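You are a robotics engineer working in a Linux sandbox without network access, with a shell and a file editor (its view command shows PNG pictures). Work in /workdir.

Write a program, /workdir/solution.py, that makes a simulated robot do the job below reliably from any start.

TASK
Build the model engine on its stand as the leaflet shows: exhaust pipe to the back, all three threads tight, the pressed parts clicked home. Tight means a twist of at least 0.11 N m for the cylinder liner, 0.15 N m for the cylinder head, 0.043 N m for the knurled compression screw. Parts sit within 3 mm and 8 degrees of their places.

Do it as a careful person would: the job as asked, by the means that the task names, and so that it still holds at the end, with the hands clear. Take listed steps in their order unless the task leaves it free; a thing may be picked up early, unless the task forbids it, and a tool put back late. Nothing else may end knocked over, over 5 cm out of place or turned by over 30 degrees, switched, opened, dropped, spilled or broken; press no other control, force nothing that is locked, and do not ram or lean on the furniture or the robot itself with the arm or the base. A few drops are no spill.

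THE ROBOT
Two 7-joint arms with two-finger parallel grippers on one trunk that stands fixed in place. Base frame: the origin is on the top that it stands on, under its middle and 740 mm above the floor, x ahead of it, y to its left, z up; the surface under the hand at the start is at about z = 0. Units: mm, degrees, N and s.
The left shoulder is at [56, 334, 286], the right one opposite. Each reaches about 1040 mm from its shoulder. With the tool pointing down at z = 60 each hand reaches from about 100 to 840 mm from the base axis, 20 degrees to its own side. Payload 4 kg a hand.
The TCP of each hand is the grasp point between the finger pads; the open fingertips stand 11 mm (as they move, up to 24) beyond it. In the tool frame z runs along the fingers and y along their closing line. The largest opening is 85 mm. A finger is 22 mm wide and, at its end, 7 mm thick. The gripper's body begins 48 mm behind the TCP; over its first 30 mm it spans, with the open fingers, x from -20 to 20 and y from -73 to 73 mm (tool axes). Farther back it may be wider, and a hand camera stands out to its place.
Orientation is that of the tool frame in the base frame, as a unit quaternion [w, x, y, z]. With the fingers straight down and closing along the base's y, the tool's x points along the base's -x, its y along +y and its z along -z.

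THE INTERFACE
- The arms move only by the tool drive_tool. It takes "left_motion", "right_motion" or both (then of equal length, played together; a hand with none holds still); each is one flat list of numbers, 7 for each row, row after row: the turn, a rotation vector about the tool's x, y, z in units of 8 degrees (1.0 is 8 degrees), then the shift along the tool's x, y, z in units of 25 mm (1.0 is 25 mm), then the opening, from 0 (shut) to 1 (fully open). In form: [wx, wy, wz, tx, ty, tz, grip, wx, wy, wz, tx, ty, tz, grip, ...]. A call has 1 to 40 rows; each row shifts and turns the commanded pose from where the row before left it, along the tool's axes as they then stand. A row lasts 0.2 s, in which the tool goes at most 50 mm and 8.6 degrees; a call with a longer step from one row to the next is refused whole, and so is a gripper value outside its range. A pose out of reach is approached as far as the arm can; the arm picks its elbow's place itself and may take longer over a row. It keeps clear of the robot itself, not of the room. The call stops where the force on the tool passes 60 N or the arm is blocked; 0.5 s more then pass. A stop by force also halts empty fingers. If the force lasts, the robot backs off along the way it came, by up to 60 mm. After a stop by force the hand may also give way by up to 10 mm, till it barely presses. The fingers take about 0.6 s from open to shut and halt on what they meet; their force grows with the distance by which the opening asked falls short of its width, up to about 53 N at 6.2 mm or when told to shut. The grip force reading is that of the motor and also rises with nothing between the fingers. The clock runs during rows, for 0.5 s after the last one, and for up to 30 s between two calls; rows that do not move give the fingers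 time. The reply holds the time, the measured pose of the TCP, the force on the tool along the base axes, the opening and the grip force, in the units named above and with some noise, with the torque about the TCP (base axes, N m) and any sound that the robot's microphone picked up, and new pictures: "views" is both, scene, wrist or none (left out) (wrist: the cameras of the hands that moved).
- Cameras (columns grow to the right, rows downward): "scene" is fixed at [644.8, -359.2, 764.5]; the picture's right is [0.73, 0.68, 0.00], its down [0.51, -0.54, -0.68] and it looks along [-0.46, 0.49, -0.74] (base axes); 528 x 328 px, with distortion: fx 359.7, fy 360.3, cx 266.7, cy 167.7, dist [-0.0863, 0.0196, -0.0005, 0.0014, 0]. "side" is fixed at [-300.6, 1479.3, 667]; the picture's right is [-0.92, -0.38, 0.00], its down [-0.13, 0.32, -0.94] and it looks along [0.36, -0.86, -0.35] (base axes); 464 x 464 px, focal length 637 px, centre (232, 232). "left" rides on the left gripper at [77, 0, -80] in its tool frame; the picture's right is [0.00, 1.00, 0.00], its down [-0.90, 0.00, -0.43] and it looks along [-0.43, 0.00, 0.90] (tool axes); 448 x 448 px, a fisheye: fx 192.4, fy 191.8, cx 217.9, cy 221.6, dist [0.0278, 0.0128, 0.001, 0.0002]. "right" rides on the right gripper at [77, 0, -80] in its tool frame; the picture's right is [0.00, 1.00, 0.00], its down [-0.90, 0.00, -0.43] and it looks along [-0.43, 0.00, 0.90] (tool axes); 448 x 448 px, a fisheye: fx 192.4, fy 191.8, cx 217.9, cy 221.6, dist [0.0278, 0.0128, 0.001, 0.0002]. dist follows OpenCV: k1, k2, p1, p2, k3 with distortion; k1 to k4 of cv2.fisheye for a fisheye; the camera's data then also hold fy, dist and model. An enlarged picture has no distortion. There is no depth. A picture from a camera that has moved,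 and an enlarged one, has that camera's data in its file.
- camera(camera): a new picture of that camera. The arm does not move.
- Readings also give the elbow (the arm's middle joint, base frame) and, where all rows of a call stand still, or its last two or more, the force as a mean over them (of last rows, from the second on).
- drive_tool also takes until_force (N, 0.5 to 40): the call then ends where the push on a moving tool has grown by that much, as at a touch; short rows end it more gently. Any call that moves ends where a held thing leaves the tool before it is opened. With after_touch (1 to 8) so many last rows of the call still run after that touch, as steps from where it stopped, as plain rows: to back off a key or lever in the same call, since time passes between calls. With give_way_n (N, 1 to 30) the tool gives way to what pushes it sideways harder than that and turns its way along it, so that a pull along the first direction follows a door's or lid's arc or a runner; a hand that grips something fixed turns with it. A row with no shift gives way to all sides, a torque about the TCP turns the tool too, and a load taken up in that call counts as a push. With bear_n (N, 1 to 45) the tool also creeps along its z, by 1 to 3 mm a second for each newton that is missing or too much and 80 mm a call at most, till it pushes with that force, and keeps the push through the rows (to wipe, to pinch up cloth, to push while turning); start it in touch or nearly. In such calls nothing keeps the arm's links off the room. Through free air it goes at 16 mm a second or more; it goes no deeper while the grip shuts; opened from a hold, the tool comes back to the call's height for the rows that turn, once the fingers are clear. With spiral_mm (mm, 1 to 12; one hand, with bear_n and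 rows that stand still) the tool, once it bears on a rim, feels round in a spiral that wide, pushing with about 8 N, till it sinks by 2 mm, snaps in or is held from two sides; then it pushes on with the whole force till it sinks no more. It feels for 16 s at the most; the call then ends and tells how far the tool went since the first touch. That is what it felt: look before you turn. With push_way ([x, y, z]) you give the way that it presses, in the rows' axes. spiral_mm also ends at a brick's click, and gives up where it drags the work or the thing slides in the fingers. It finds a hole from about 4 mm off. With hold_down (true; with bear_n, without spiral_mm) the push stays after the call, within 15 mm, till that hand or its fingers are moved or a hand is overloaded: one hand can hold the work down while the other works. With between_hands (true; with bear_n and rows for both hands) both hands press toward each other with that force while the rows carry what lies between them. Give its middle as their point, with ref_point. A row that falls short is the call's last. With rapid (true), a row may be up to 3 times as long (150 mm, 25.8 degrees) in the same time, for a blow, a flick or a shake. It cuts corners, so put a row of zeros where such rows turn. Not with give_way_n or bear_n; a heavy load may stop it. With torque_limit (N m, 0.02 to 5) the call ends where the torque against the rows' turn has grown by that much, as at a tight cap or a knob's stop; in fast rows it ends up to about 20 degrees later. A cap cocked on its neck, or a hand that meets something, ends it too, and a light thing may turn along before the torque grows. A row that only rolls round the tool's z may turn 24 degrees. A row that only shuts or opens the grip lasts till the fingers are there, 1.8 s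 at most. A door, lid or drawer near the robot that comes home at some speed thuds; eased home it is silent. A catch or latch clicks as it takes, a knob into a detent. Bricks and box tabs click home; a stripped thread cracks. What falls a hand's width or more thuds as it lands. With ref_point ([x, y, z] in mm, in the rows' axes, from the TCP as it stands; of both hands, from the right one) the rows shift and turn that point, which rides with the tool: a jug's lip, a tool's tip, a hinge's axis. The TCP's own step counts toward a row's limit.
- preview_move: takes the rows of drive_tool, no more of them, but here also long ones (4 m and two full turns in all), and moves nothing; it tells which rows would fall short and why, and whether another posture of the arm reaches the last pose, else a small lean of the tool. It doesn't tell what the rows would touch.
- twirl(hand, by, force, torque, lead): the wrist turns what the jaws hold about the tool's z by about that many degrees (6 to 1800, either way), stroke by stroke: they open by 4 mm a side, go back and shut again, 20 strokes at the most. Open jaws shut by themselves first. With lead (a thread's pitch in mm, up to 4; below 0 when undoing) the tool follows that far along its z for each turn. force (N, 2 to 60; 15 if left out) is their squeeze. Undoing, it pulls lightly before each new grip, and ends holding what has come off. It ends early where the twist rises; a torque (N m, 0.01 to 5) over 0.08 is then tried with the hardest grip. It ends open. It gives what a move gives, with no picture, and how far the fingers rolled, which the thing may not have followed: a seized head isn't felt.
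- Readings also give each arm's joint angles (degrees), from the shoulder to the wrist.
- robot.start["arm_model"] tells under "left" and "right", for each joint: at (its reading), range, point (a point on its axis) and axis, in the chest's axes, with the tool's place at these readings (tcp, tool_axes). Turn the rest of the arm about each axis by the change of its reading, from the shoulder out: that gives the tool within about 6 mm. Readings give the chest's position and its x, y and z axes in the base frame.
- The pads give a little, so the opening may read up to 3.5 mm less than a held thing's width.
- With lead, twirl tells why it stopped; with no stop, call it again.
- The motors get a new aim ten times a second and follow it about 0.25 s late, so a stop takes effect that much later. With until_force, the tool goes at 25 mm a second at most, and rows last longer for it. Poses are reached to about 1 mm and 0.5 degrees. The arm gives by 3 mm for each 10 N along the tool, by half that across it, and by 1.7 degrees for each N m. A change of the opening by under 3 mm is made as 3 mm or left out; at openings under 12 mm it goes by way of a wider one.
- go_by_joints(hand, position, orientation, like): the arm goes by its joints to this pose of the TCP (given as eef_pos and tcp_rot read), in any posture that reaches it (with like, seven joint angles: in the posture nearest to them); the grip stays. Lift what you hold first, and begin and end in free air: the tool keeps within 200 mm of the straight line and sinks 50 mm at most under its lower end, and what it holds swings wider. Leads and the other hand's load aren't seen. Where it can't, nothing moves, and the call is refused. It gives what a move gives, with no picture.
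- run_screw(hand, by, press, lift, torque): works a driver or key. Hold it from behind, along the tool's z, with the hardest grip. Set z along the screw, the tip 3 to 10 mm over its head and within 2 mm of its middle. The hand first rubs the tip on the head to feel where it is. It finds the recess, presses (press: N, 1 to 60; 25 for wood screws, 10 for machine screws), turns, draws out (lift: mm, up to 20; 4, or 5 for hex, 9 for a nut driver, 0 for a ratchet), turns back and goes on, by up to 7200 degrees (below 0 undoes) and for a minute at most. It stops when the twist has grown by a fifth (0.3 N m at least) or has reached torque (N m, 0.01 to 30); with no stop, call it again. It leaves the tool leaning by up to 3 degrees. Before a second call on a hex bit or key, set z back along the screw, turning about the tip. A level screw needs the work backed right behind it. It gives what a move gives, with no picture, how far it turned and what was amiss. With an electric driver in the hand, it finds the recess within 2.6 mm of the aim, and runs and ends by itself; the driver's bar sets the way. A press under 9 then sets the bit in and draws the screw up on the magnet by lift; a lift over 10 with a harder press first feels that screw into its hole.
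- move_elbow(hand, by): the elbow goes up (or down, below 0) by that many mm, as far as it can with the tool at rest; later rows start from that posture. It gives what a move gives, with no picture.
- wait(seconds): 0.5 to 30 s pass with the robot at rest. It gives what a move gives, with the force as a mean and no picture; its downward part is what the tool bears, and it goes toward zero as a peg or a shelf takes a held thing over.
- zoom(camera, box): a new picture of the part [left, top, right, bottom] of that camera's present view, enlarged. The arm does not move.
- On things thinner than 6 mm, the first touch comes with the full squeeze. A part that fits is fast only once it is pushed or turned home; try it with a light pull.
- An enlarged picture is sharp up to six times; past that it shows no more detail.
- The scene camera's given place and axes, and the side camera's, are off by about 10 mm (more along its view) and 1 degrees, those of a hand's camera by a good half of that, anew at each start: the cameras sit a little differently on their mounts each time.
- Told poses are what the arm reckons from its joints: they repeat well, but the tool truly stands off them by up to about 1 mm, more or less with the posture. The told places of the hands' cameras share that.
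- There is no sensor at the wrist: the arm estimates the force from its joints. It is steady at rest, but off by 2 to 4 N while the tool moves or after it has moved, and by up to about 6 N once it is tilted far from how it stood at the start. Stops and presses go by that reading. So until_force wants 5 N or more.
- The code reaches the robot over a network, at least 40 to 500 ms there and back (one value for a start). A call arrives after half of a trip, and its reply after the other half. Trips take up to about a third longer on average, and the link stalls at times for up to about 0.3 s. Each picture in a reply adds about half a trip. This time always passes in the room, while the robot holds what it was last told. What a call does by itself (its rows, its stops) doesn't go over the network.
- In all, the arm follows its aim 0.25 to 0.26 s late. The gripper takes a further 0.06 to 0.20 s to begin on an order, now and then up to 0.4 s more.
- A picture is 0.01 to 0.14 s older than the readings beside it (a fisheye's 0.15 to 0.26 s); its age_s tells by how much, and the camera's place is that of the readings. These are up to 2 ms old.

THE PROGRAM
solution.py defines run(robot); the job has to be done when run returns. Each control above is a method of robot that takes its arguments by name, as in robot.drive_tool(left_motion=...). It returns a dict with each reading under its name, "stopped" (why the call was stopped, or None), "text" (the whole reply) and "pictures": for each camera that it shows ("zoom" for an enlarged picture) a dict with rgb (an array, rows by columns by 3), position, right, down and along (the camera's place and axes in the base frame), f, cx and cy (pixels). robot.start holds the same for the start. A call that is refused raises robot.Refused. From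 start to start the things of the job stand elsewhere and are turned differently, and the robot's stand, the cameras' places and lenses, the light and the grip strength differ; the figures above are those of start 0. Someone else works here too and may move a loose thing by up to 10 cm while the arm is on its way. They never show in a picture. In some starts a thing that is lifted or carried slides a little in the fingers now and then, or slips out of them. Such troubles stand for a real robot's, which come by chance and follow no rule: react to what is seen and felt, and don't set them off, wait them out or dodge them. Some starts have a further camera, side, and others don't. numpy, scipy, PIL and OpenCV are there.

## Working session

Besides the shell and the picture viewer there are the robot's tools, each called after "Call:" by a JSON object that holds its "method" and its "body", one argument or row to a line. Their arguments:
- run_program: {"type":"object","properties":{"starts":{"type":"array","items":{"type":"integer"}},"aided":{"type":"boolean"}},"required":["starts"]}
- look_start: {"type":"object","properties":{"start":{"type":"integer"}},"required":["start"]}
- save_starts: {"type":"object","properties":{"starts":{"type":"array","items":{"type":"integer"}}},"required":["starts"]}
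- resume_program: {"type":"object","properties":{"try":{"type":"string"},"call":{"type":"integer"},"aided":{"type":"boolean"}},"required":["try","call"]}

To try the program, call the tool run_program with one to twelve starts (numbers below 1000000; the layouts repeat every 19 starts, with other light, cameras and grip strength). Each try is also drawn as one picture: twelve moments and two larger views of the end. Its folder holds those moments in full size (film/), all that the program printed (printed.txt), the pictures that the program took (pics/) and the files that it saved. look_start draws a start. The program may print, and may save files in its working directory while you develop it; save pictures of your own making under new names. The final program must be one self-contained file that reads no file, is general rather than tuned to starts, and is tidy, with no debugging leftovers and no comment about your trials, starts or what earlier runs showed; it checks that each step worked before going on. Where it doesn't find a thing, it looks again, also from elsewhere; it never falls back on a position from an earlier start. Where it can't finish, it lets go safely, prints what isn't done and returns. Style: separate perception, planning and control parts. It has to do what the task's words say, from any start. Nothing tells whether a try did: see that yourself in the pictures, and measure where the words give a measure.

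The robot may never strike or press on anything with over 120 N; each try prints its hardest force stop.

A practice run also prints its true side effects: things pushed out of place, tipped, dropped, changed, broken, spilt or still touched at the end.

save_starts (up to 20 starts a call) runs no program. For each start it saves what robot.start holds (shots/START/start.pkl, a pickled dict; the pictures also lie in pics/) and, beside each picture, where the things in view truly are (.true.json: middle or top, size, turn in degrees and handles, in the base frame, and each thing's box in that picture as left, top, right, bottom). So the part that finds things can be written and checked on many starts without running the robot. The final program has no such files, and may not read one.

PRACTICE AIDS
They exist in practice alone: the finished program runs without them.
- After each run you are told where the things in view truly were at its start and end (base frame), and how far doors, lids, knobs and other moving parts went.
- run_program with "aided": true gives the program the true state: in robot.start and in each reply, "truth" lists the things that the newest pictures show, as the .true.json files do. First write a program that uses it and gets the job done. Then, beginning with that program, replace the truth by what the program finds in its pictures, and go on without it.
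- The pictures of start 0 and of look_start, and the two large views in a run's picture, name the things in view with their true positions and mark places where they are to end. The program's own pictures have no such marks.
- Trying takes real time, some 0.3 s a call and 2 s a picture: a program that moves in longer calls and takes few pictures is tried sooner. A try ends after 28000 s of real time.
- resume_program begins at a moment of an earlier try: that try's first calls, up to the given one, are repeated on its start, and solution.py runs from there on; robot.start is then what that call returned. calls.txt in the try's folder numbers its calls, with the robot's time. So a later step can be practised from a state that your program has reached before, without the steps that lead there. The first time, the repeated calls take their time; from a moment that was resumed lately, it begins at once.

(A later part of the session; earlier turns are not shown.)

```bash
cd /workdir/dev; ls; cat build.sh; wc -l a_geom.py kin.py space.py view.py shape.py parts.py survey.py scene.py plan.py plan2.py grip.py hand.py lookout.py handler.py job.py rec.py t3.py
```

```text
a_geom.py
base0.py
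build.sh
devlib.py
fits.pkl
grip.py
hand.py
handler.py
hist.py
job.py
kin.py
lint.py
loadlog.py
lookout.py
m_parts.py
m_stand.py
m_stand2.py
mont.py
mounts_cam.pkl
mounts_tool.pkl
off.py
parts.py
plan.py
plan2.py
rec.py
scene.py
shape.py
shapes0.py
shapes1.py
shapes1a.py
simple.py
space.py
survey.py
t0.py
t1.py
t2.py
t3.py
t_cal.py
t_collect.py
t_fit.py
t_over.py
t_show.py
t_sur.py
view.py
work.py
cd /workdir/dev; cat a_geom.py kin.py space.py view.py shape.py parts.py survey.py scene.py plan.py plan2.py grip.py hand.py lookout.py handler.py job.py rec.py $@ > ../solution.py; python3 lint.py
    67 a_geom.py
    80 kin.py
    86 space.py
   151 view.py
   248 shape.py
   163 parts.py
   261 survey.py
    66 scene.py
   121 plan.py
    43 plan2.py
   250 grip.py
   176 hand.py
   207 lookout.py
   199 handler.py
    90 job.py
    60 rec.py
     6 t3.py
  2274 total
```

```bash
cd /workdir/dev; cat a_geom.py kin.py space.py
```

```text
import copy

import cv2
import numpy as np
from scipy.optimize import least_squares, linear_sum_assignment
from scipy.spatial.transform import Rotation

# ----------------------------------------------------------------------------
# Geometry (mm, degrees)
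# ----------------------------------------------------------------------------

X, Y, Z = np.eye(3)
DOWN = np.diag([-1.0, 1.0, -1.0])


def unit(v):
    v = np.asarray(v, float)
    return v / np.maximum(np.linalg.norm(v, axis=-1, keepdims=True), 1e-12)


def turn(axis, degrees):
    return Rotation.from_rotvec(unit(axis) * np.radians(degrees)).as_matrix()


def from_rotvec(v):
    return Rotation.from_rotvec(v).as_matrix()


def to_rotvec(R):
    return Rotation.from_matrix(R).as_rotvec()


def from_quat(q):
    return Rotation.from_quat([q[1], q[2], q[3], q[0]]).as_matrix()


def to_quat(R):
    x, y, z, w = Rotation.from_matrix(R).as_quat()
    return [float(w), float(x), float(y), float(z)]


def angle_between(a, b):
    return float(np.degrees(np.arccos(np.clip(unit(a) @ unit(b), -1, 1))))


def wrap(degrees, period=360.0):
    return (degrees + period / 2) % period - period / 2


def heading(v):
    return float(np.degrees(np.arctan2(v[1], v[0])))


def frame_about(axis):
    """A rotation whose z is the given axis."""
    z = unit(axis)
    x = unit(np.cross(Y if abs(z[1]) < 0.9 else X, z))
    return np.column_stack([x, np.cross(z, x), z])


def slanted(bearing, tilt):
    return turn(Z, bearing) @ turn(Y, tilt) @ Z


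def tool_frame(yaw, pitch=0.0):
    """Fingers down; a positive pitch swings them toward the camera's side."""
    return turn(Z, yaw) @ turn(Y, pitch) @ DOWN


# ----------------------------------------------------------------------------
# The robot's build, and solids to keep clear of
# ----------------------------------------------------------------------------

class Chain:
    """Forward and inverse kinematics of one arm, for many postures at once."""

    def __init__(self, start, hand):
        model = start["arm_model"][hand]
        axes = np.array(start["chest axes"], float).T
        origin = np.array(start["chest position"], float)
        self.at = np.array(model["at"], float)
        self.low, self.high = np.array(model["range"], float).T
        self.points = np.array(model["point"], float) @ axes.T + origin
        self.axes = unit(np.array(model["axis"], float) @ axes.T)
        self.tcp = axes @ np.array(model["tcp"], float) + origin
        self.rot = axes @ np.array(model["tool_axes"], float).T
        self.base = self.points[0]
        self.spin = np.sign(self.axes[0][2])
        tip = self.forward(np.array([[0.0, 30, 0, 90, 0, 60, 0]]))[0][0] - self.base
        self.zero_heading = heading(tip)

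    def forward(self, q):
        n = len(q)
        R = np.tile(np.eye(3), (n, 1, 1))
        t = np.zeros((n, 3))
        points, axes = np.empty((n, 7, 3)), np.empty((n, 7, 3))
        for i in range(7):
            points[:, i] = R @ self.points[i] + t
            axes[:, i] = R @ self.axes[i]
            R = R @ from_rotvec(np.radians(q[:, i:i + 1] - self.at[i]) * self.axes[i])
            t = points[:, i] - R @ self.points[i]
        return R @ self.tcp + t, R @ self.rot, points, axes

    def refine(self, p, R, q, rounds=8):
        """Newton steps on all joints but the third, which sets the elbow's swing."""
        q = q.copy()
        free = [0, 1, 3, 4, 5, 6]
        for _ in range(rounds):
            tcp, rot, points, axes = self.forward(q)
            error = np.hstack([(p - tcp) / 300, to_rotvec(R @ rot.transpose(0, 2, 1))])
            J = np.concatenate([np.cross(axes, tcp[:, None] - points) / 300, axes], axis=2)[:, free]
            normal = J @ J.transpose(0, 2, 1) + 1e-3 * np.eye(6)
            step = np.linalg.solve(normal, J @ error[:, :, None])[:, :, 0]
            step *= np.minimum(1, 0.6 / (np.abs(step).max(axis=1, keepdims=True) + 1e-9))
            q[:, free] += np.degrees(step)
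        return q, np.linalg.norm(error, axis=1) < 0.01

    def inverse(self, p, R, swing=0.0):
        """Elbow-up postures for tool poses, and whether each was found."""
        n = len(p)
        wrist = p - R[:, :, 2] * np.linalg.norm(self.points[5] - self.tcp)
        reach = wrist - [self.base[0], self.base[1], self.points[1][2]]
        upper = np.linalg.norm(self.points[3] - self.points[1])
        fore = np.linalg.norm(self.points[5] - self.points[3])
        d = np.clip(np.linalg.norm(reach, axis=1), 1.0, upper + fore - 5)
        inner = np.arccos(np.clip((upper ** 2 + fore ** 2 - d ** 2) / (2 * upper * fore), -1, 1))
        lift = np.arccos(np.clip((upper ** 2 + d ** 2 - fore ** 2) / (2 * upper * d), -1, 1))
        q = np.zeros((n, 7))
        q[:, 0] = wrap(self.spin * (np.degrees(np.arctan2(reach[:, 1], reach[:, 0])) - self.zero_heading))
        q[:, 1] = np.degrees(np.arctan2(np.hypot(reach[:, 0], reach[:, 1]), reach[:, 2]) - lift)
        q[:, 2] = swing
        q[:, 3] = 180 - np.degrees(inner)
        q[:, 5] = 1.0
        _, _, _, axes = self.forward(q)
        _, rot, points, _ = self.forward(q * [1, 1, 1, 1, 0, 0, 0])
        along = rot[:, :, 2]
        q[:, 5] = np.degrees(np.arccos(np.clip(np.sum(along * R[:, :, 2], axis=1), -1, 1)))
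        hinge = unit(np.cross(along, R[:, :, 2]))
        q[:, 4] = signed_angle(axes[:, 5], hinge, axes[:, 4])
        _, rot, _, axes = self.forward(q)
        q[:, 6] = signed_angle(rot[:, :, 0], R[:, :, 0], axes[:, 6])
        q, found = self.refine(p, R, q)
        return wrap(q), found


def signed_angle(a, b, about):
    return np.degrees(np.arctan2(np.sum(np.cross(a, b) * about, axis=-1), np.sum(a * b, axis=-1)))


CAMERA_AT = np.array([77.0, 0.0, -80.0])
CAMERA_AXES = np.array([[0, -0.9026, -0.4305], [1, 0, 0], [0, -0.4305, 0.9026]])
FULL_OPENING = 85.0


def fingertip(width):
    """How far the fingertips stand beyond the TCP at this opening."""
    return min(24.0, 11.0 + np.sqrt(57.2 ** 2 - (width / 2 - 4.9) ** 2) - 43.1)


def hand_spheres(width):
    """Rows of x, y, z, radius in the tool frame that cover the hand and its camera."""
    tip, half = fingertip(width), width / 2
    rows = []
    for side in (-1, 1):
        for z in np.arange(tip - 0.5, tip - 38, -6.0):
            for x in (-10.5, -5, 0, 5, 10.5):
                rows += [(x, side * (half + y), z, 0.5) for y in (0.5, 7.0 + max(0, tip - z - 20) / 3)]
        elbow = 62 + width * 0.02
        for x in (-6, 6):
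            rows += [(x, side * (half + 9), tip - 43, 9), (x, side * (half + 21), tip - 43, 9)]
            for t in (0.0, 0.33, 0.66, 1.0):
                rows.append((x * 1.7, side * (half + 8 + t * (5 - half)), (tip - 47) * (1 - t) - 72 * t, 10))
                rows.append((x, side * ((half + 22) * (1 - t) + (elbow - 7) * t), (tip - 45) * (1 - t) - 84 * t, 10))
    rows += [(x, y, -58, 10) for x in (-10, 10) for y in (-22, 0, 22)]
    rows += [(0, 0, -100, 39), (0, 0, -125, 46), (0, 0, -155, 47)]
    rows += [(x, y, z, 15) for x, z in ((55, -104), (78, -92), (85, -103)) for y in (-6, 6)]
    rows += [(58, y, z, 20) for y in (-28, 0, 28) for z in (-138, -158)]
    rows += [(x, y, z, 10) for x in (-40, -56) for y in (-14, 14) for z in (-84, -104)]
    return np.array(rows, float)


def arm_spheres(points):
    """Spheres along the upper arm, forearm and wrist, from joint points (..., 7, 3)."""
    t = np.linspace(0, 1, 7)[:, None]
    links = [points[..., None, a, :] * (1 - t) + points[..., None, b, :] * t for a, b in ((1, 3), (3, 5), (5, 6))]
    return np.concatenate(links, axis=-2)


ARM_RADIUS = 52.0


class Box:
    def __init__(self, centre, size, rot=None):
        self.centre, self.half = np.array(centre, float), np.array(size, float) / 2
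        self.rot = np.eye(3) if rot is None else rot

    def distance(self, points):
        d = np.abs((points - self.centre) @ self.rot) - self.half
        return np.linalg.norm(np.maximum(d, 0), axis=-1) + np.minimum(d.max(axis=-1), 0)

    def corners(self, margin=0.0):
        signs = np.array([[x, y, z] for x in (-1, 1) for y in (-1, 1) for z in (-1, 1)])
        return self.centre + (signs * (self.half + margin)) @ self.rot.T


class Cylinder:
    def __init__(self, start, end, radius):
        start, end = np.array(start, float), np.array(end, float)
        self.centre, self.axis = (start + end) / 2, unit(end - start)
        self.half, self.radius = np.linalg.norm(end - start) / 2, radius

    def distance(self, points):
        v = points - self.centre
        along = v @ self.axis
        a = np.abs(along) - self.half
        r = np.sqrt(np.maximum(np.sum(v * v, axis=-1) - along ** 2, 0)) - self.radius
        return np.hypot(np.maximum(a, 0), np.maximum(r, 0)) + np.minimum(np.maximum(a, r), 0)

    def corners(self, margin=0.0):
        angle = np.radians(np.arange(0, 360, 30))
        around = np.column_stack([np.cos(angle), np.sin(angle), 0 * angle]) @ frame_about(self.axis).T
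        ends = [self.centre + side * (self.half + margin) * self.axis for side in (-1, 1)]
        return np.vstack([end + (self.radius + margin) * around for end in ends])


def distance_to(solids, points):
    """The distance of each point from the nearest solid, as far as that is under 100 mm."""
    nearest = np.full(points.shape[:-1], 100.0)
    low, high = points.reshape(-1, 3).min(axis=0), points.reshape(-1, 3).max(axis=0)
    for solid in solids:
        if solid.distance((low + high) / 2) < np.linalg.norm(high - low) / 2 + 100:
            nearest = np.minimum(nearest, solid.distance(points))
    return nearest
```

```bash
cd /workdir/dev; cat plan.py plan2.py grip.py
```

```text
# ----------------------------------------------------------------------------
# Planning: postures, ways and places to look from
# ----------------------------------------------------------------------------

TALLEST_PART = 72.0


class NoWay(Exception):
    """A step that cannot be done as things stand."""


class Lost(Exception):
    """A part is not where it was expected, or no longer in the hand."""


class Planner:
    """Finds postures and ways for one arm that keep clear of the scene and the other arm."""

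    def __init__(self, name, chain, scene):
        self.name, self.chain, self.scene = name, chain, scene
        self.other = None

    def postures(self, p, R):
        """For each tool pose the best posture, and its cost (inf where there is none)."""
        best, best_cost = np.zeros((len(p), 7)), np.full(len(p), np.inf)
        for swing in (0.0, 30.0, -30.0):
            todo = np.flatnonzero(best_cost > 0.6)
            if not len(todo):
                break
            q, found = self.chain.inverse(p[todo], R[todo], swing)
            room = np.minimum(q - self.chain.low, self.chain.high - q)
            cost = abs(swing) / 100 + np.sum(np.maximum(0, 1 - room / 20) ** 2, axis=1)
            cost += np.maximum(0, 1 - np.abs(q[:, 5]) / 30) ** 2 + np.maximum(0, 1 - q[:, 3] / 35) ** 2
            cost[~found | (room.min(axis=1) < 4)] = np.inf
            better = cost < best_cost[todo]
            best[todo[better]], best_cost[todo[better]] = q[better], cost[better]
        return best, best_cost

    def solids(self, without=()):
        return self.scene.solids(without) + (self.other.solids() if self.other else [])

    def hand_room(self, p, R, spheres, without=()):
        """The least distance of the hand's spheres from the scene, for each tool pose."""
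        points = np.einsum("nij,mj->nmi", R, spheres[:, :3]) + p[:, None]
        return (distance_to(self.solids(without), points) - spheres[:, 3]).min(axis=1)

    def arm_room(self, q):
        """The least distance of the links from the scene, and of the forearm from its own column."""
        tcp, rot, joints, _ = self.chain.forward(q)
        links = arm_spheres(joints)[:, 2:]
        room = distance_to(self.solids((self.name,)), links).min(axis=1) - ARM_RADIUS
        column = Cylinder(self.chain.base * [1, 1, 0], self.chain.points[1] + 50 * Z, 60)
        return np.minimum(room, column.distance(links[:, 9:]).min(axis=1) - ARM_RADIUS)

    def room(self, q, spheres):
        """The room that the whole arm has on its way, where it also keeps over any part that was moved unseen."""
        tcp, rot, _, _ = self.chain.forward(q)
        lowest = tcp[:, 2] + (rot[:, 2] @ spheres[:, :3].T - spheres[:, 3]).min(axis=1)
        return np.min([self.hand_room(tcp, rot, spheres), self.arm_room(q), lowest - TALLEST_PART], axis=0)

    def is_free(self, a, b, spheres, margin):
        """Whether the straight way between two postures keeps its distance."""
        q = a + np.linspace(0, 1, 3 + int(np.abs(b - a).max() / 3))[:, None] * (b - a)
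        room = self.room(q, spheres)
        tcp = self.chain.forward(q)[0]
        moved = np.radians(np.abs(b - a).max()) * 120 * np.linspace(0, 1, len(q))
        from_start = np.maximum(np.linalg.norm(tcp - tcp[0], axis=1), moved)
        from_end = np.maximum(np.linalg.norm(tcp - tcp[-1], axis=1), moved[::-1])
        need = np.minimum(margin, np.minimum(room[0] - 3 + from_start / 10, room[-1] - 3 + from_end / 10))
        return bool((room >= need).all())

    def raised(self, q, height):
        tcp, rot, _, _ = self.chain.forward(q[None])
        tcp[0, 2] = max(tcp[0, 2], height)
        higher, found = self.chain.refine(tcp, rot, q[None], 12)
        inside = (higher > self.chain.low + 2).all() and (higher < self.chain.high - 2).all()
        return higher[0] if found[0] and inside else None

    def route(self, a, b, spheres):
        """Postures to pass through on the way from a to b."""
        options = [[b]]
        for height in (200, 280, 360):
            up, down = self.raised(a, height), self.raised(b, height)
            options += [[up, b], [down, b], [up, down, b]]
            for via in (a, (a + b) / 2, b):
                options.append([up, np.array([via[0], 10, 0, 85, 0, 80, via[6]]), down, b])
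        for margin in (25, 12, 6):
            for stops in options:
                if all(q is not None for q in stops):
                    legs = [(u, v) for u, v in zip([a] + stops, stops) if np.abs(u - v).max() > 0.01]
                    if all(self.is_free(u, v, spheres, margin) for u, v in legs):
                        return [q for u, v in legs for q in self.subdivide(u, v)]
        stops = self.explore(a, b, spheres)
        return [q for u, v in zip(stops, stops[1:]) for q in self.subdivide(u, v)]

    def explore(self, a, b, spheres):
        """Grows a tree of free ways from either end until the two can be joined."""
        random = np.random.default_rng(0)
        trees = [[[a]], [[b]]]
        for attempt in range(400):
            own, other = trees[attempt % 2], trees[1 - attempt % 2]
            aim = (a + b) / 2 + random.normal(0, 1, 7) * [30, 25, 25, 25, 60, 40, 60] - [0, 20, 0, 10, 0, 0, 0]
            way = min(own, key=lambda way: np.linalg.norm(way[-1] - aim))
            q = np.clip(way[-1] + (aim - way[-1]) * random.uniform(0.15, 0.8), self.chain.low + 5, self.chain.high - 5)
            if self.is_free(way[-1], q, spheres, 8):
                own.append(way + [q])
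                rest = min(other, key=lambda way: np.linalg.norm(way[-1] - q))
                if self.is_free(q, rest[-1], spheres, 8):
                    return (own[-1] + rest[::-1])[::1 - 2 * (attempt % 2)]
        raise NoWay("no free way for the arm")

    def subdivide(self, a, b):
        """Splits a leg until each piece keeps the tool near its straight line."""
        t = np.linspace(0, 1, 9)[:, None]
        tcp = self.chain.forward(a + t * (b - a))[0]
        stray = np.linalg.norm(tcp - (tcp[0] + t * (tcp[-1] - tcp[0])), axis=1).max()
        if stray < 70 and tcp[:, 2].min() > min(tcp[0, 2], tcp[-1, 2]) - 25:
            return [b]
        return self.subdivide(a, (a + b) / 2) + self.subdivide((a + b) / 2, b)


def choose_view(hand, target, radius, distance, toward, screens=()):
    """A posture that puts the hand's camera near the given direction from a target, looking at it past the fingers."""
    planner, side = hand.planner, frame_about(toward)
    leans = [np.zeros(3)] + [side @ [np.cos(a), np.sin(a), 0] * 0.24 for a in np.radians([0, 90, 180, 270])]
    best_ray = turn(X, max(0.0, np.degrees(radius / distance) - 8)) @ Z
    poses, costs = [], []
    for lean in leans:
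        for reach in (distance, distance + 55):
            place = target + unit(unit(toward) + lean) * reach
            sight = target + np.linspace(0.2, 1, 25)[:, None] * (place - target)
            for yaw in range(0, 360, 30) if distance_to(screens, sight).min() > 8 else ():
                for pitch in (-20, -5, 10, 25):
                    R = tool_frame(yaw, pitch)
                    ray = unit((target - place) @ R @ CAMERA_AXES)
                    if angle_between(ray, Z) < 46 - np.degrees(radius / distance) and ray[1] < best_ray[1] + 0.06:
                        poses.append((place - R @ CAMERA_AT, R))
                        costs.append(np.linalg.norm(lean) * 3 + (reach - distance) / 90 + angle_between(ray, best_ray) / 90)
    if not poses:
        return None
    p, R = np.array([pose[0] for pose in poses]), np.array([pose[1] for pose in poses])
    q, cost = planner.postures(p, R)
    cost += np.array(costs) + np.abs(q - hand.q).max(axis=1) / 200
    order = [i for i in np.argsort(cost) if np.isfinite(cost[i])]
    for first in range(0, len(order), 12):
        batch = order[first:first + 12]
        free = planner.room(q[batch], hand.spheres()) > 15
        if free.any():
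            return q[batch[int(np.argmax(free))]]
    return None


def calibration_postures(hand, stand):
    """Postures that show the stand in different parts of the picture, with the hand turned differently."""
    side, postures = np.sign(hand.chain.base[1]), []
    for yaw, pitch, place in ((180, 10, (-60, -20, 250)), (90 * side, 10, (0, 0, 200)), (20 * side, 25, (75, -20, 260)),
                              (20 * side, 25, (-75, -20, 260)), (30 * side, -20, (0, 0, 230)),
                              (-70 * side, 5, (0, -40, 210))):
        R = np.array([tool_frame(yaw + extra, pitch) for extra in (0, 25, -25, 50, -50)])
        q, cost = hand.planner.postures(stand.at([0, 0, 45]) - R @ (CAMERA_AT + CAMERA_AXES @ place), R)
        postures += list(q[np.isfinite(cost) & (hand.planner.room(q, hand.spheres()) > 20)][:1])
    return postures


# ----------------------------------------------------------------------------
# Planning: grips and places to set a part down
# ----------------------------------------------------------------------------

HOVER, SIGHT = 80.0, 70.0
PAD_HALF_WIDTH, PAD_LENGTH = 11.0, 34.0


class Grip:
    """A tool pose that takes a part. The lean is the angle between the tool and the part's axis."""

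    def __init__(self, part, pose, p, R, lean, cost):
        self.part, self.pose, self.p, self.R, self.lean, self.cost = part, pose, p, R, lean, cost
        self.held = pose.seen_from(p, R)
        self.hand = self.opening = self.posture = None


def tool_for(held, goal):
    """The tool pose that brings a part, held so, to the goal."""
    R = goal.rot @ held.rot.T
    return goal.centre - R @ held.centre, R


def load_spheres(held):
    """Spheres that cover a part in the hand."""
    angle = np.radians(np.arange(0, 360, 30))
    around = np.column_stack([np.cos(angle), np.sin(angle), 0 * angle]) @ held.rot.T
    points = [held.at(height) + (radius - 1) * around for radius, low, high in held.shape.drums if high - low > 2
              for height in np.linspace(low + 1, high - 1, 2 + int((high - low) / 14))]
    rows = [np.column_stack([np.vstack(points), np.ones(12 * len(points))])]
    if held.shape.rod:
        start, end, radius, height = held.shape.rod
        rows += [[*(held.at(height) + x * held.rot[:, 0]), radius] for x in np.linspace(start, end, 6)]
    return np.vstack(rows)


def azimuths(part, pose):
    """Frames about the part's axis, one for each closing line that is worth a try."""
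    if part.shape.rod:
        return [pose.rot @ turn(Z, angle) for angle in (0, 180, 15, -15, 165, -165)]
    base = turn(Z, heading(pose.axis)) @ turn(Y, pose.tilt)
    frames = [base @ turn(Z, angle) for angle in range(0, 360, 15)]
    return [frame for frame in frames if abs(frame[2, 1]) < 0.45]


def straight_grips(part, pose):
    """Grips along the part's axis, from its top."""
    grips = []
    for extra in (0, 3, 6):
        if part.hold + extra <= part.band[1] - 4 and pose.tilt < 58:
            p = pose.at(part.hold + extra + fingertip(part.width))
            grips += [Grip(part, pose, p, frame @ DOWN, 0.0, extra / 6 + abs(frame[2, 1]))
                      for frame in azimuths(part, pose)]
    return grips


def pad_places(part, lean):
    """Places of the part's middle between the pads, as tool x and z, and how surely each holds it."""
    x, z = square_grid(30, 1.0).T
    z = z + fingertip(part.width) - 10
    along = np.array([np.sin(np.radians(lean)), -np.cos(np.radians(lean))])
    heights = np.arange(part.band[0] + 0.25, part.band[1], 0.5) - part.shape.length / 2
    lengths = []
    for off in (-1.8, 1.8):
        u = x[:, None] + heights * along[0] - off * along[1]
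        v = fingertip(part.width) - (z[:, None] + heights * along[1] + off * along[0])
        lengths.append(0.5 * np.sum((np.abs(u) < PAD_HALF_WIDTH) & (v > 0) & (v < PAD_LENGTH), axis=1))
    sureness = np.minimum(np.minimum(*lengths), 16.0) - 0.03 * np.hypot(x, z - fingertip(part.width) + 6)
    lowest = (fingertip(part.width) - z) * along[1] - x * along[0] - PAD_HALF_WIDTH * abs(along[0]) + part.shape.length / 2
    for radius, _, high in part.shape.drums:
        if radius > part.width / 2 + 1:
            sureness[lowest - PAD_LENGTH * max(0, along[1]) < high + 3] = 0
    return np.column_stack([x, 0 * x, z])[sureness > 3], sureness[sureness > 3]


def tip_heights(part, places, R, middle_height):
    """How high the fingertips' lowest corner is when the part's middle is at that height."""
    corners = np.array([[x, y * (part.width / 2 + 10), fingertip(part.width)] for x in (-11, 11) for y in (-1, 1)])
    return middle_height + (corners @ R[2]).min() - places @ R[2]


def turning_grips(part, pose, lying):
    """Grips with which the part can be set down standing, or else lying, on a flat top."""
    grips = []
    rest_height = part.shape.radius if lying else part.shape.length / 2
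    for lean in range(-150, 151, 5):
        pitch = rest_pitch(lean, lying)
        frames = [frame @ turn(Y, lean) @ DOWN for frame in azimuths(part, pose)]
        frames = [R for R in frames if R[2, 2] < -0.48 and R[2, 0] > -0.75]
        if not frames or not -48 <= pitch <= 61:
            continue
        places, sureness = pad_places(part, lean)
        spare = tip_heights(part, places, tool_frame(0, pitch), rest_height)
        for R in frames:
            room = np.minimum(spare, tip_heights(part, places, R, pose.centre[2] - pose.bottom()))
            for least in (2.0, 4.0, 8.0):
                if (room >= least).any():
                    best = np.argmax(np.where(room >= least, sureness, -1))
                    cost = 6 / sureness[best] + 1 / least + 2 * abs(R[2, 1]) + (pitch / 90) ** 2 + (1 + R[2, 2]) * 0.8
                    grips.append(Grip(part, pose, pose.centre - R @ places[best], R, lean, cost))
    return grips


def rest_pitch(lean, lying):
    return lean - np.copysign(90, lean) if lying else lean


def reachable(hand, p, R, spheres, without, least, hover=HOVER):
    """For tool poses that are come to from above: the postures over them, and their costs (inf if barred)."""
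    planner, rises = hand.planner, (0.0, 12.0, 30.0, 55.0, hover)
    room = np.min([planner.hand_room(p + rise * Z, R, spheres, without) for rise in rises], axis=0)
    cost, above = np.full(len(p), np.inf), np.zeros((len(p), 7))
    free = np.flatnonzero(room >= least)
    if len(free):
        q, strain = planner.postures(p[free], R[free])
        above[free], found = hand.chain.refine(p[free] + rises[-1] * Z, R[free], q)
        inside = ((above[free] > hand.chain.low + 4) & (above[free] < hand.chain.high - 4)).all(axis=1)
        clear = np.minimum(planner.arm_room(q), planner.arm_room(above[free])) > 12
        wide = np.min([planner.hand_room(p[free] + rise * Z, R[free], spheres[spheres[:, 2] < -20], without)
                       for rise in (rises[0], rises[-1])], axis=0)
        cost[free] = np.where(found & inside & clear & (wide > 4), strain + 0.8 / room[free].clip(0.5) + 5 / wide.clip(1), np.inf)
    return above, cost


def feasible(grips, hand, limit=160):
    """Those of the grips that the hand can take, the best first."""
    found = []
    grips = sorted(grips, key=lambda grip: grip.cost)
    for first in range(0, len(grips), limit):
        batch = grips[first:first + limit]
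        part, own = batch[0].part, batch[0].pose.solids()
        p, R = np.array([grip.p for grip in batch]), np.array([grip.R for grip in batch])
        shut = hand_spheres(part.width + 2)
        barred = (distance_to(own, np.einsum("nij,mj->nmi", R, shut[:, :3]) + p[:, None]) - shut[:, 3]).min(axis=1) < 0
        for play, penalty in ((14, 0.0), (7, 0.4)):
            todo = np.flatnonzero(~barred)
            if not len(todo):
                break
            spheres = np.vstack([hand_spheres(part.width), hand_spheres(part.width + play)])
            above, cost = reachable(hand, p[todo], R[todo], spheres, (part,), 1.2)
            for i, posture, extra in zip(todo, above, cost):
                if np.isfinite(extra):
                    grip = copy.copy(batch[i])
                    grip.hand, grip.opening, grip.posture = hand, part.width + play, posture
                    grip.cost += extra + penalty
                    found.append(grip)
                    barred[i] = True
        if len(found) >= 12:
            break
    return sorted(found, key=lambda grip: grip.cost)


def goal_costs(hand, part, held, goals, hover=HOVER):
    """For poses that a held part might be brought to: the postures over them and their costs."""
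    tools = [tool_for(held, goal) for goal in goals]
    p, R = np.array([tool[0] for tool in tools]), np.array([tool[1] for tool in tools])
    spheres = np.vstack([hand_spheres(part.width), hand_spheres(part.width + 9)])
    above, cost = reachable(hand, p, R, spheres, (part,), 0.8, hover)
    return above, cost + (above[:, 6] / 200) ** 2 + np.abs(above - hand.q).max(axis=1) / 500


def best_goal(hand, part, held, goals, hover=HOVER, extra=0.0):
    above, cost = goal_costs(hand, part, held, goals, hover)
    best = int(np.argmin(cost + extra))
    return goals[best], above[best], (cost + extra)[best]


def best_approach(hands, p, R, opening, without, roll=None):
    """Of several tool poses for an empty hand the best: the hand, the pose and the posture over it."""
    p = np.broadcast_to(p, (len(R), 3))
    for hand in hands:
        above, cost = reachable(hand, p, R, hand_spheres(opening), without, 0.8, 60.0)
        cost += np.abs(above - hand.q).max(axis=1) / 300 if roll is None else np.abs(above[:, 6] - roll) / 100
        best = cost.argmin()
        if np.isfinite(cost[best]):
            return hand, p[best], R[best], above[best]
    raise NoWay("neither hand can get at the engine")


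def onward_costs(hands, part, goals):
    """How well a part that was laid down in each of these poses could then be stood up."""
    grips = sorted(turning_grips(part, goals[0], False), key=lambda grip: grip.cost)
    samples = [next((grip for grip in grips if grip.lean * side > 0), None) for side in (-1, 1)]
    return np.min([goal_costs(hand, part, grip.held, goals)[1] for hand in hands for grip in samples if grip], axis=0)


def rest_poses(held, spot, lying):
    """The poses, one for each heading of the hand, in which a held part rests on a spot."""
    lean = np.degrees(np.arctan2(held.axis[0], -held.axis[2]))
    height = held.shape.radius if lying else held.shape.length / 2
    return [Pose(held.shape, spot + height * Z, tool_frame(yaw, rest_pitch(lean, lying)) @ held.rot)
            for yaw in range(0, 360, 20)]


def plan_rest(hand, part, held, near, lying):
    """Where to set a held part down: its pose, the posture over that and the cost; None if there is no place."""
    for rank, spot in enumerate(hand.planner.scene.free_spots(part, near)[:6]):
        goals = rest_poses(held, spot, lying)
        onward = onward_costs((hand, hand.planner.other), part, goals) if lying else 0.0
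        goal, posture, cost = best_goal(hand, part, held, goals, extra=onward)
        if np.isfinite(cost):
            return goal, posture, cost + 0.3 * rank
    return None


def plan_any_rest(hand, near):
    """A place to put the held part as it hangs in the hand."""
    load = hand.load()
    for spot in hand.planner.scene.free_spots(hand.part, near):
        goal = Pose(load.shape, spot + (load.centre[2] - load.bottom()) * Z, load.rot)
        p, R = tool_for(hand.held, goal)
        posture, cost = hand.planner.postures((p + HOVER * Z)[None], R[None])
        if np.isfinite(cost[0]):
            return goal, posture[0], cost[0]
    raise NoWay("there is no place to put the %s" % hand.part.name)


def plan_fitting(hands, step, pose, stand):
    """A grip with which the part can go straight to its place, or None. The first hand is preferred.
    The screw cannot be stood up on its tip, so it may be taken at a slant."""
    part, options = step.part, []
    grips = straight_grips(part, pose)
    if part is SCREW and not grips:
        grips = [grip for grip in turning_grips(part, pose, False) if abs(grip.lean) <= 60]
    for rank, hand in enumerate(hands):
        for grip in feasible(grips, hand)[:6]:
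            cost = best_goal(hand, part, grip.held, step.goals(stand), step.entry + SIGHT)[2]
            if np.isfinite(cost):
                options.append((grip.cost + cost + 0.8 * rank, grip))
    return min(options, key=lambda option: option[0])[1] if options else None


def plan_turning(hands, part, pose):
    """A grip with which to stand the part up in the open, or else to lay it down, and which of the two it is."""
    for lying in (False, True):
        grips = turning_grips(part, pose, lying) + ([] if lying else straight_grips(part, pose))
        options = []
        for rank, hand in enumerate(hands):
            best_by_lean = {}
            for grip in feasible(grips, hand):
                best_by_lean.setdefault(grip.lean, grip)
            for grip in list(best_by_lean.values())[:4]:
                rest = plan_rest(hand, part, grip.held, pose.centre, lying)
                if rest:
                    options.append((grip.cost + rest[2] + 0.6 * rank, grip))
        if options:
            return min(options, key=lambda option: option[0])[1], lying
    raise NoWay("there is no way to take hold of the %s" % part.name)
```

```bash
cd /workdir/dev; cat hand.py lookout.py
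```

```text
# ----------------------------------------------------------------------------
# Control: one arm
# ----------------------------------------------------------------------------

PARKED = np.array([0.0, -28.0, 0.0, 62.0, 0.0, 95.0, 0.0])


class Hand:
    """Moves one arm and keeps its latest readings and what it holds."""

    def __init__(self, robot, name, scene):
        self.robot, self.name = robot, name
        self.chain = Chain(robot.start, name)
        self.planner = Planner(name, self.chain, scene)
        self.lens = robot.start["pictures"][name]
        self.mount = np.zeros(3), np.eye(3)
        self.offset = np.zeros(3)
        self.part = self.held = None
        self.clicked = False
        self.read(robot.start)
        self.opening = min(self.width, FULL_OPENING)

    def read(self, reply):
        self.p = np.array(reply[self.name + "_eef_pos"], float) + self.offset
        self.R = from_quat(reply[self.name + "_tcp_rot"])
        self.q = np.array(reply[self.name + "_joint angles"], float)
        self.width = float(reply[self.name + "_width"])
        self.stopped = reply["stopped"] or ""
        self.clicked |= any(sound in str(reply.get("heard")) for sound in ("snap", "click"))
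        if self.part and "held thing left" in self.stopped:
            raise Lost("the %s slipped out of the fingers" % self.part.name)

    def load(self):
        """The pose of the held part."""
        return self.held.carried(self.p, self.R)

    def spheres(self):
        return np.vstack([hand_spheres(self.width)] + ([load_spheres(self.held)] if self.held else []))

    def holds(self, part):
        return max(part.width - 4.5, self.opening + 0.8) < self.width < part.width + 2.5

    def fingers(self):
        tip = fingertip(self.width)
        return [Box(self.p + self.R @ [0, side * (self.width / 2 + 7), tip - 25], [22, 13, 50], self.R) for side in (-1, 1)]

    def in_sight(self):
        """What stands in the way of the hand's own camera."""
        return self.fingers() + (self.load().solids() if self.held else [])

    def solids(self):
        joints = self.chain.forward(self.q[None])[2][0]
        links = [Cylinder(joints[a] - 40 * unit(joints[b] - joints[a]), joints[b] + 40 * unit(joints[b] - joints[a]),
                          ARM_RADIUS) for a, b in ((1, 3), (3, 5), (5, 6))]
        return links + [Box(self.p + self.R @ [15, 0, -70], [180, 150, 200], self.R)]

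    def row(self, shift=(0, 0, 0), spin=(0, 0, 0)):
        return [*(np.array(spin) / 8), *(np.array(shift) / 25), self.opening / FULL_OPENING]

    def drive(self, rows, **options):
        for first in range(0, len(rows), 40):
            motion = [float(v) for row in rows[first:first + 40] for v in row]
            self.read(self.robot.drive_tool(**{self.name + "_motion": motion}, **options))
            if self.stopped:
                break

    def follow(self, p, R, **options):
        """Leads the tool along a row of poses that begins where it is."""
        self.drive([self.row(R[i].T @ (p[i + 1] - p[i]), np.degrees(to_rotvec(R[i].T @ R[i + 1])))
                    for i in range(len(p) - 1)], **options)

    def line(self, p, R=None, step=25.0, **options):
        spin = np.zeros(3) if R is None else to_rotvec(self.R.T @ R)
        count = int(max(np.linalg.norm(p - self.p) / step, np.degrees(np.linalg.norm(spin)) / 8)) + 1
        t = np.linspace(0, 1, count + 1)[:, None]
        self.follow(self.p + t * (p - self.p), self.R @ from_rotvec(t * spin), **options)

    def swing(self, centre, degrees, rate=6.0, lead=0.0, **options):
        """Turns the tool clockwise about the upright through a point, sinking by the lead for each turn.
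        Returns how far it went."""
        angles = np.linspace(0, degrees, int(abs(degrees) / rate) + 2)[:, None]
        turns, before = from_rotvec(-np.radians(angles) * Z), self.R
        self.follow(centre + turns @ (self.p - centre) - angles / 360 * lead * Z, turns @ self.R, **options)
        return wrap(-heading((self.R @ before.T)[:, 0]) - degrees / 2) + degrees / 2

    def settle(self, p, R, within=0.5):
        """Corrects what the arm falls short of a pose."""
        for _ in range(4):
            spin = np.degrees(to_rotvec(self.R.T @ R))
            if np.linalg.norm(self.p - p) < within and np.linalg.norm(spin) < 0.6:
                break
            self.drive([self.row(0.7 * self.R.T @ (p - self.p), 0.7 * spin)])

    def descend(self, p, R, within=0.5):
        """Goes down to a pose in free air, and tells whether it met nothing on the way."""
        self.line(p + 2 * Z, R, step=5, until_force=11)
        if np.linalg.norm(self.p - p) > 6:
            return False
        self.settle(p, R, within)
        return True

    def bear(self, force, **options):
        """Pushes straight down."""
        self.drive([self.row()] * 4, bear_n=force, push_way=(self.R.T @ -Z).tolist(), **options)

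    def rise(self, by):
        self.line(self.p + by * Z, step=12)

    def set_opening(self, width):
        self.opening = float(np.clip(width, 0, FULL_OPENING))
        self.drive([self.row()])

    def twirl(self, degrees, torque):
        """Turns a threaded part stroke by stroke. Returns how far the fingers rolled and whether the twist was reached."""
        reply = self.robot.twirl(hand=self.name, by=degrees, force=20, torque=torque, lead=float(np.sign(degrees)))
        self.read(reply)
        self.opening = min(self.width, FULL_OPENING)
        return abs(float(reply["fingers rolled"])), "torque asked" in self.stopped

    def can_reach(self, goal):
        self.planner.other.park()
        try:
            return bool(self.planner.route(self.q, goal, self.spheres()))
        except NoWay:
            return False

    def travel(self, goal):
        """Goes to a posture by a free way, with the other arm out of the way."""
        self.planner.other.park()
        self.go(goal)

    def go(self, goal):
        if np.abs(goal - self.q).max() < 0.5:
            return
        for q in self.planner.route(self.q, goal, self.spheres()):
            p, R, _, _ = self.chain.forward(q[None])
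            try:
                self.read(self.robot.go_by_joints(hand=self.name, position=p[0].tolist(), orientation=to_quat(R[0]),
                                                  like=q.tolist()))
            except self.robot.Refused:
                t = np.linspace(0, 1, 2 + int(np.abs(q - self.q).sum() / 3))[:, None]
                self.follow(*self.chain.forward(self.q + t * (q - self.q))[:2])
            if self.stopped:
                raise NoWay("the %s arm was stopped: %s" % (self.name, self.stopped))

    @property
    def parked(self):
        return np.abs(self.q - PARKED)[:6].max() < 12

    def park(self):
        if not self.parked:
            self.go(np.append(PARKED[:6], self.q[6]))

    def camera(self):
        """The place and axes of the hand's camera."""
        axes = self.R @ CAMERA_AXES
        return self.p + self.R @ CAMERA_AT + axes @ self.mount[0], axes @ self.mount[1]

    def zoom(self, target, radius):
        """An enlarged picture of the ball of this radius about a point. From then on the tool's place is
        reckoned from that picture's camera, so that it agrees with what the picture shows."""
        place, axes = self.camera()
        frame = frame_about(target - place)
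        ring = np.radians(np.arange(0, 360, 30))
        rays = (target - place + radius * (np.outer(np.cos(ring), frame[:, 0]) + np.outer(np.sin(ring), frame[:, 1]))) @ axes
        pixels = fisheye_pixels(self.lens, rays)
        middle = (pixels.min(axis=0) + pixels.max(axis=0)) / 2
        half = max(12.0, np.ptp(pixels, axis=0).max() / 2)
        size = np.array(self.lens["rgb"].shape[1::-1])
        box = np.concatenate([np.clip(middle - half, 0, size - 16), np.clip(middle + half, 16, size)])
        picture = self.robot.zoom(camera=self.name, box=[int(round(v)) for v in box])["pictures"]["zoom"]
        change = picture["position"] - self.R @ CAMERA_AT - self.p
        self.p, self.offset = self.p + change, self.offset + change
        return View(picture, self)


# ----------------------------------------------------------------------------
# Control: leading the cameras about
# ----------------------------------------------------------------------------

SWEEPS = [[(x, y) for y in (380, 190, 0, -380, -190) for x in (170, 440)],
          [(x, y) for y in (480, 285, 95, -480, -285, -95) for x in (110, 320)]]
GOOD_FIT, POOR_FIT = 0.5, 0.36
TABLE_HALF_WIDTH = 630.0


class Lookout:
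    """Takes the pictures that are needed and keeps the scene up to date."""

    def __init__(self, hands, scene):
        self.hands, self.scene = hands, scene

    def handiest(self, point):
        """Both hands, first the one that is better placed for a point."""
        def awkwardness(hand):
            reach = np.linalg.norm((point - hand.chain.base)[:2])
            return max(reach - 330, 4 * (330 - reach)) - 80 * (not hand.parked)
        return sorted(self.hands, key=awkwardness)

    def screened(self, views, thing):
        """Tells the views what may hide a thing from them."""
        for view in views:
            view.blockers = view.near_things + self.scene.screens() + self.scene.things((thing,))
        return views

    def view_from(self, hand, point, radius, distance, toward, screens=()):
        """A list of the picture from that side, which is empty if the camera cannot get there."""
        posture = choose_view(hand, point, radius, distance, toward, screens)
        if posture is None or not hand.can_reach(posture):
            return []
        hand.travel(posture)
        return [hand.zoom(point, radius)]

    def views_around(self, hand, point, radius, distance, screens=()):
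        views, first = [], heading(hand.camera()[0] - point)
        for bearing, tilt in ((0, 28), (120, 28), (240, 28), (60, 28), (180, 28), (300, 28), (0, 0)):
            if len(views) < 3:
                views += self.view_from(hand, point, radius, distance, slanted(first + bearing, tilt), screens)
        return views

    def views_from_above(self, stations):
        return [view for x, y in stations
                for view in self.view_from(self.hands[int(y < -50)], np.array([x, y, 10.0]), 185, 460, Z)]

    def survey(self):
        """Maps the table and finds how the hands' cameras sit."""
        views = []
        for stations in SWEEPS:
            views += self.views_from_above(stations)
            board = find_board(views)
            self.scene.stand = board and find_stand(views, board)
            if self.scene.stand:
                break
        else:
            raise NoWay("the board with the stand is not to be seen")
        self.map_table(views)
        for hand in self.handiest(self.scene.stand.centre):
            self.calibrate(hand)
        self.map_table(views)
        if len(self.scene.rough) < len(KIT):
            self.map_table(views + self.views_from_above(SWEEPS[1]))

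    def map_table(self, views):
        scene = self.scene
        board = scene.board = find_board(views) or scene.board
        scene.fixed.pop("leaflet", None)
        leaflet = Overview(views, board, scene.screens() + scene.stand.solids()).find_leaflet()
        scene.fixed["leaflet"] = leaflet or Box(board.centre + board.rot @ [330, 0, 140], [200, 700, 300], board.rot)
        overview = Overview(views, board, scene.screens() + scene.stand.solids())
        scene.rough = overview.find_parts(KIT)
        scene.fixed.pop("unseen", None)
        scene.fixed.update(board=board, clutter=overview.find_clutter(scene.rough))
        for side in (-1, 1):
            scene.fixed[side] = Box([300, board.centre[1] + side * (TABLE_HALF_WIDTH + 100), 500], [2000, 200, 1000])
        log("map", board.centre, scene.stand.centre, leaflet is not None, [(p.name[-4:], miss(p, q)) for p, q in scene.rough.items()])

    def calibrate(self, hand):
        views = []
        for _ in range(2):
            for posture in calibration_postures(hand, self.scene.stand):
                if hand.can_reach(posture):
                    hand.travel(posture)
                    views.append(hand.zoom(self.scene.stand.at([0, 0, 35]), 115))
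            stand = calibrate(hand, views, self.scene.stand)
            log("calibrated", hand.name, len(views), stand.centre, stand.yaw, stand.fit, hand.mount[0])
            if stand.fit > 0.45:
                self.scene.stand = stand
                return
            hand.mount, views = (np.zeros(3), np.eye(3)), []
            self.find_stand_again()
        raise NoWay("the %s camera does not show the stand well enough" % hand.name)

    def find_stand_again(self):
        x, y, _ = self.scene.stand.centre
        stand = find_stand(self.views_from_above([(x, y + 90), (x, y - 90)]), self.scene.board)
        if stand is None:
            raise NoWay("the stand is no longer to be seen")
        self.scene.move_stand(stand)

    def locate(self, part):
        """The exact pose of a part. It is sought at its last place, then around there, then all over the table."""
        for place, least in self.likely_places(part):
            pose = self.measure(part, place)
            if pose and pose.fit > least:
                self.scene.forget(part)
                self.scene.poses[part] = pose
                if part is SCREW and pose.tilt < 5 and abs(pose.foot[2] - BOARD_SIZE[2]) < 3:
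                    self.scene.fixed["holder"] = Cylinder(pose.foot, pose.foot + 14 * Z, 12.5)
                return pose
        raise NoWay("the %s is nowhere to be seen" % part.name)

    def likely_places(self, part):
        scene, sweeps = self.scene, SWEEPS
        last = scene.place_of(part)
        if last is not None:
            yield last, GOOD_FIT
            sweeps = [[last[:2] + [0, 60], last[:2] - [0, 60]]] + SWEEPS
        scene.mounted.discard(part)
        for stations in sweeps:
            views = self.views_from_above(stations)
            if views:
                for place in Overview(views, scene.board, scene.screens() + scene.things((part,))).sightings(part):
                    yield place, POOR_FIT

    def measure(self, part, near):
        """The pose that suits the part best near a point, or None if the place cannot be seen."""
        scene, views = self.scene, []
        screens = scene.screens() + scene.things((part,)) + [scene.fixed["clutter"]]
        for hand in self.handiest(near):
            if len(views) < 2:
                views += self.views_around(hand, near, part.shape.reach + 16, 215, screens)
        if len(self.screened(views, part)) < 2:
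            return None
        pose = track(scene.poses[part], views, 5, 3, 4) if part in scene.mounted else None
        if pose is None or pose.fit < GOOD_FIT:
            pose = search(part.shape, near, views)
            pose = pose.flipped() if part.even and pose.tilt > 90 else pose
        elif part.shape.rod:
            pose = find_rod(pose, views)
        pose = rested(pose, views, scene.level_at(pose.centre))
        log("measured", part.name, views[0].hand.name, len(views), pose.centre, "tilt %.1f fit %.2f" % (pose.tilt, pose.fit), true_of(part))
        return pose

    def glance(self, hand, thing, pose, reach, point=None):
        """Follows a thing in one picture from where the hand is."""
        view = hand.zoom(pose.centre, pose.shape.reach + 12) if point is None else hand.zoom(point, 45)
        return track(pose, self.screened([view], thing), reach)

    def follow_engine(self, hand, thing, point):
        """Shifts the whole engine to where the stand, or a part on it, is seen. Tells whether it was seen."""
        scene = self.scene
        known = scene.stand if thing == "stand" else scene.poses[thing]
        seen = self.glance(hand, thing, known, 6, point if thing == "stand" else None)
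        log("follow", getattr(thing, "name", thing), seen.centre - known.centre, "fit %.2f" % seen.fit)
        if seen.fit > POOR_FIT:
            scene.move_stand(seen if thing == "stand" else scene.stand.moved(np.append(seen.centre - known.centre, 0 * Z)))
        return seen.fit > POOR_FIT

    def check_held(self, hand):
        """Looks how the part sits in the hand, and tells whether it has kept its seat."""
        if hand.width < hand.opening + 0.8:
            raise Lost("the %s slipped out of the fingers" % hand.part.name)
        view = hand.zoom(hand.load().centre, hand.part.shape.reach + 12)
        view.blockers, before = hand.fingers(), hand.held
        seen = find_in_hand(hand.load(), view, hand.R)
        hand.held = seen.seen_from(hand.p, hand.R)
        log("in hand", hand.held.centre - before.centre, np.degrees(np.cross(before.axis, hand.held.axis)), "fit %.2f" % seen.fit, seen.centre, true_of(hand.part))
        return np.linalg.norm(hand.held.centre - before.centre) < 2 and angle_between(hand.held.axis, before.axis) < 3

    def review(self):
        """Pictures of the engine from three sides; the stand is followed in them."""
        scene = self.scene
        for _ in range(2):
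            hand = next((hand for hand in self.hands if hand.part), self.handiest(scene.stand.centre)[0])
            views = self.views_around(hand, scene.stand.at([0, 0, 70]), 105, 270)
            if views:
                stand = track(scene.stand, self.screened(views, "stand"), 9)
                log("review", hand.name, len(views), stand.centre, stand.yaw, stand.fit)
                if stand.fit > POOR_FIT:
                    scene.move_stand(stand)
                    return views
            self.find_stand_again()
        raise NoWay("the engine cannot be made out")

    def inspect(self, step, views):
        """How a part sits on the engine in the pictures of a review."""
        part = step.part
        expected = step.goal(self.scene.stand, self.scene.poses[part].yaw)
        pose = track(expected, self.screened(views, part), 3, 3, 2)
        pose = find_rod(pose, views) if part.shape.rod else pose
        log("inspect", part.name, pose.centre - expected.centre, "tilt %.1f yaw %.1f fit %.2f" % (pose.tilt, pose.yaw, pose.fit), true_of(part))
        return pose

    def bar_lag(self, hand):
        """By how many degrees the screw's bar lags behind the open fingers that stand around it."""
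        yaw = heading(hand.R[:, 0])
        screw = Pose(SCREW.shape, hand.p - (SCREW.hold + fingertip(SCREW.width) - SCREW.shape.length / 2) * Z, turn(Z, yaw))
        views = self.screened([hand.zoom(screw.centre + 8 * Z, 26)], SCREW)
        screw = find_rod(track(screw, views, 3, 1.5), views, range(-12, 50, 2))
        log("bar", wrap(screw.yaw - yaw, 180), screw.centre, screw.fit, true_of(SCREW))
        return wrap(screw.yaw - yaw, 180)
```

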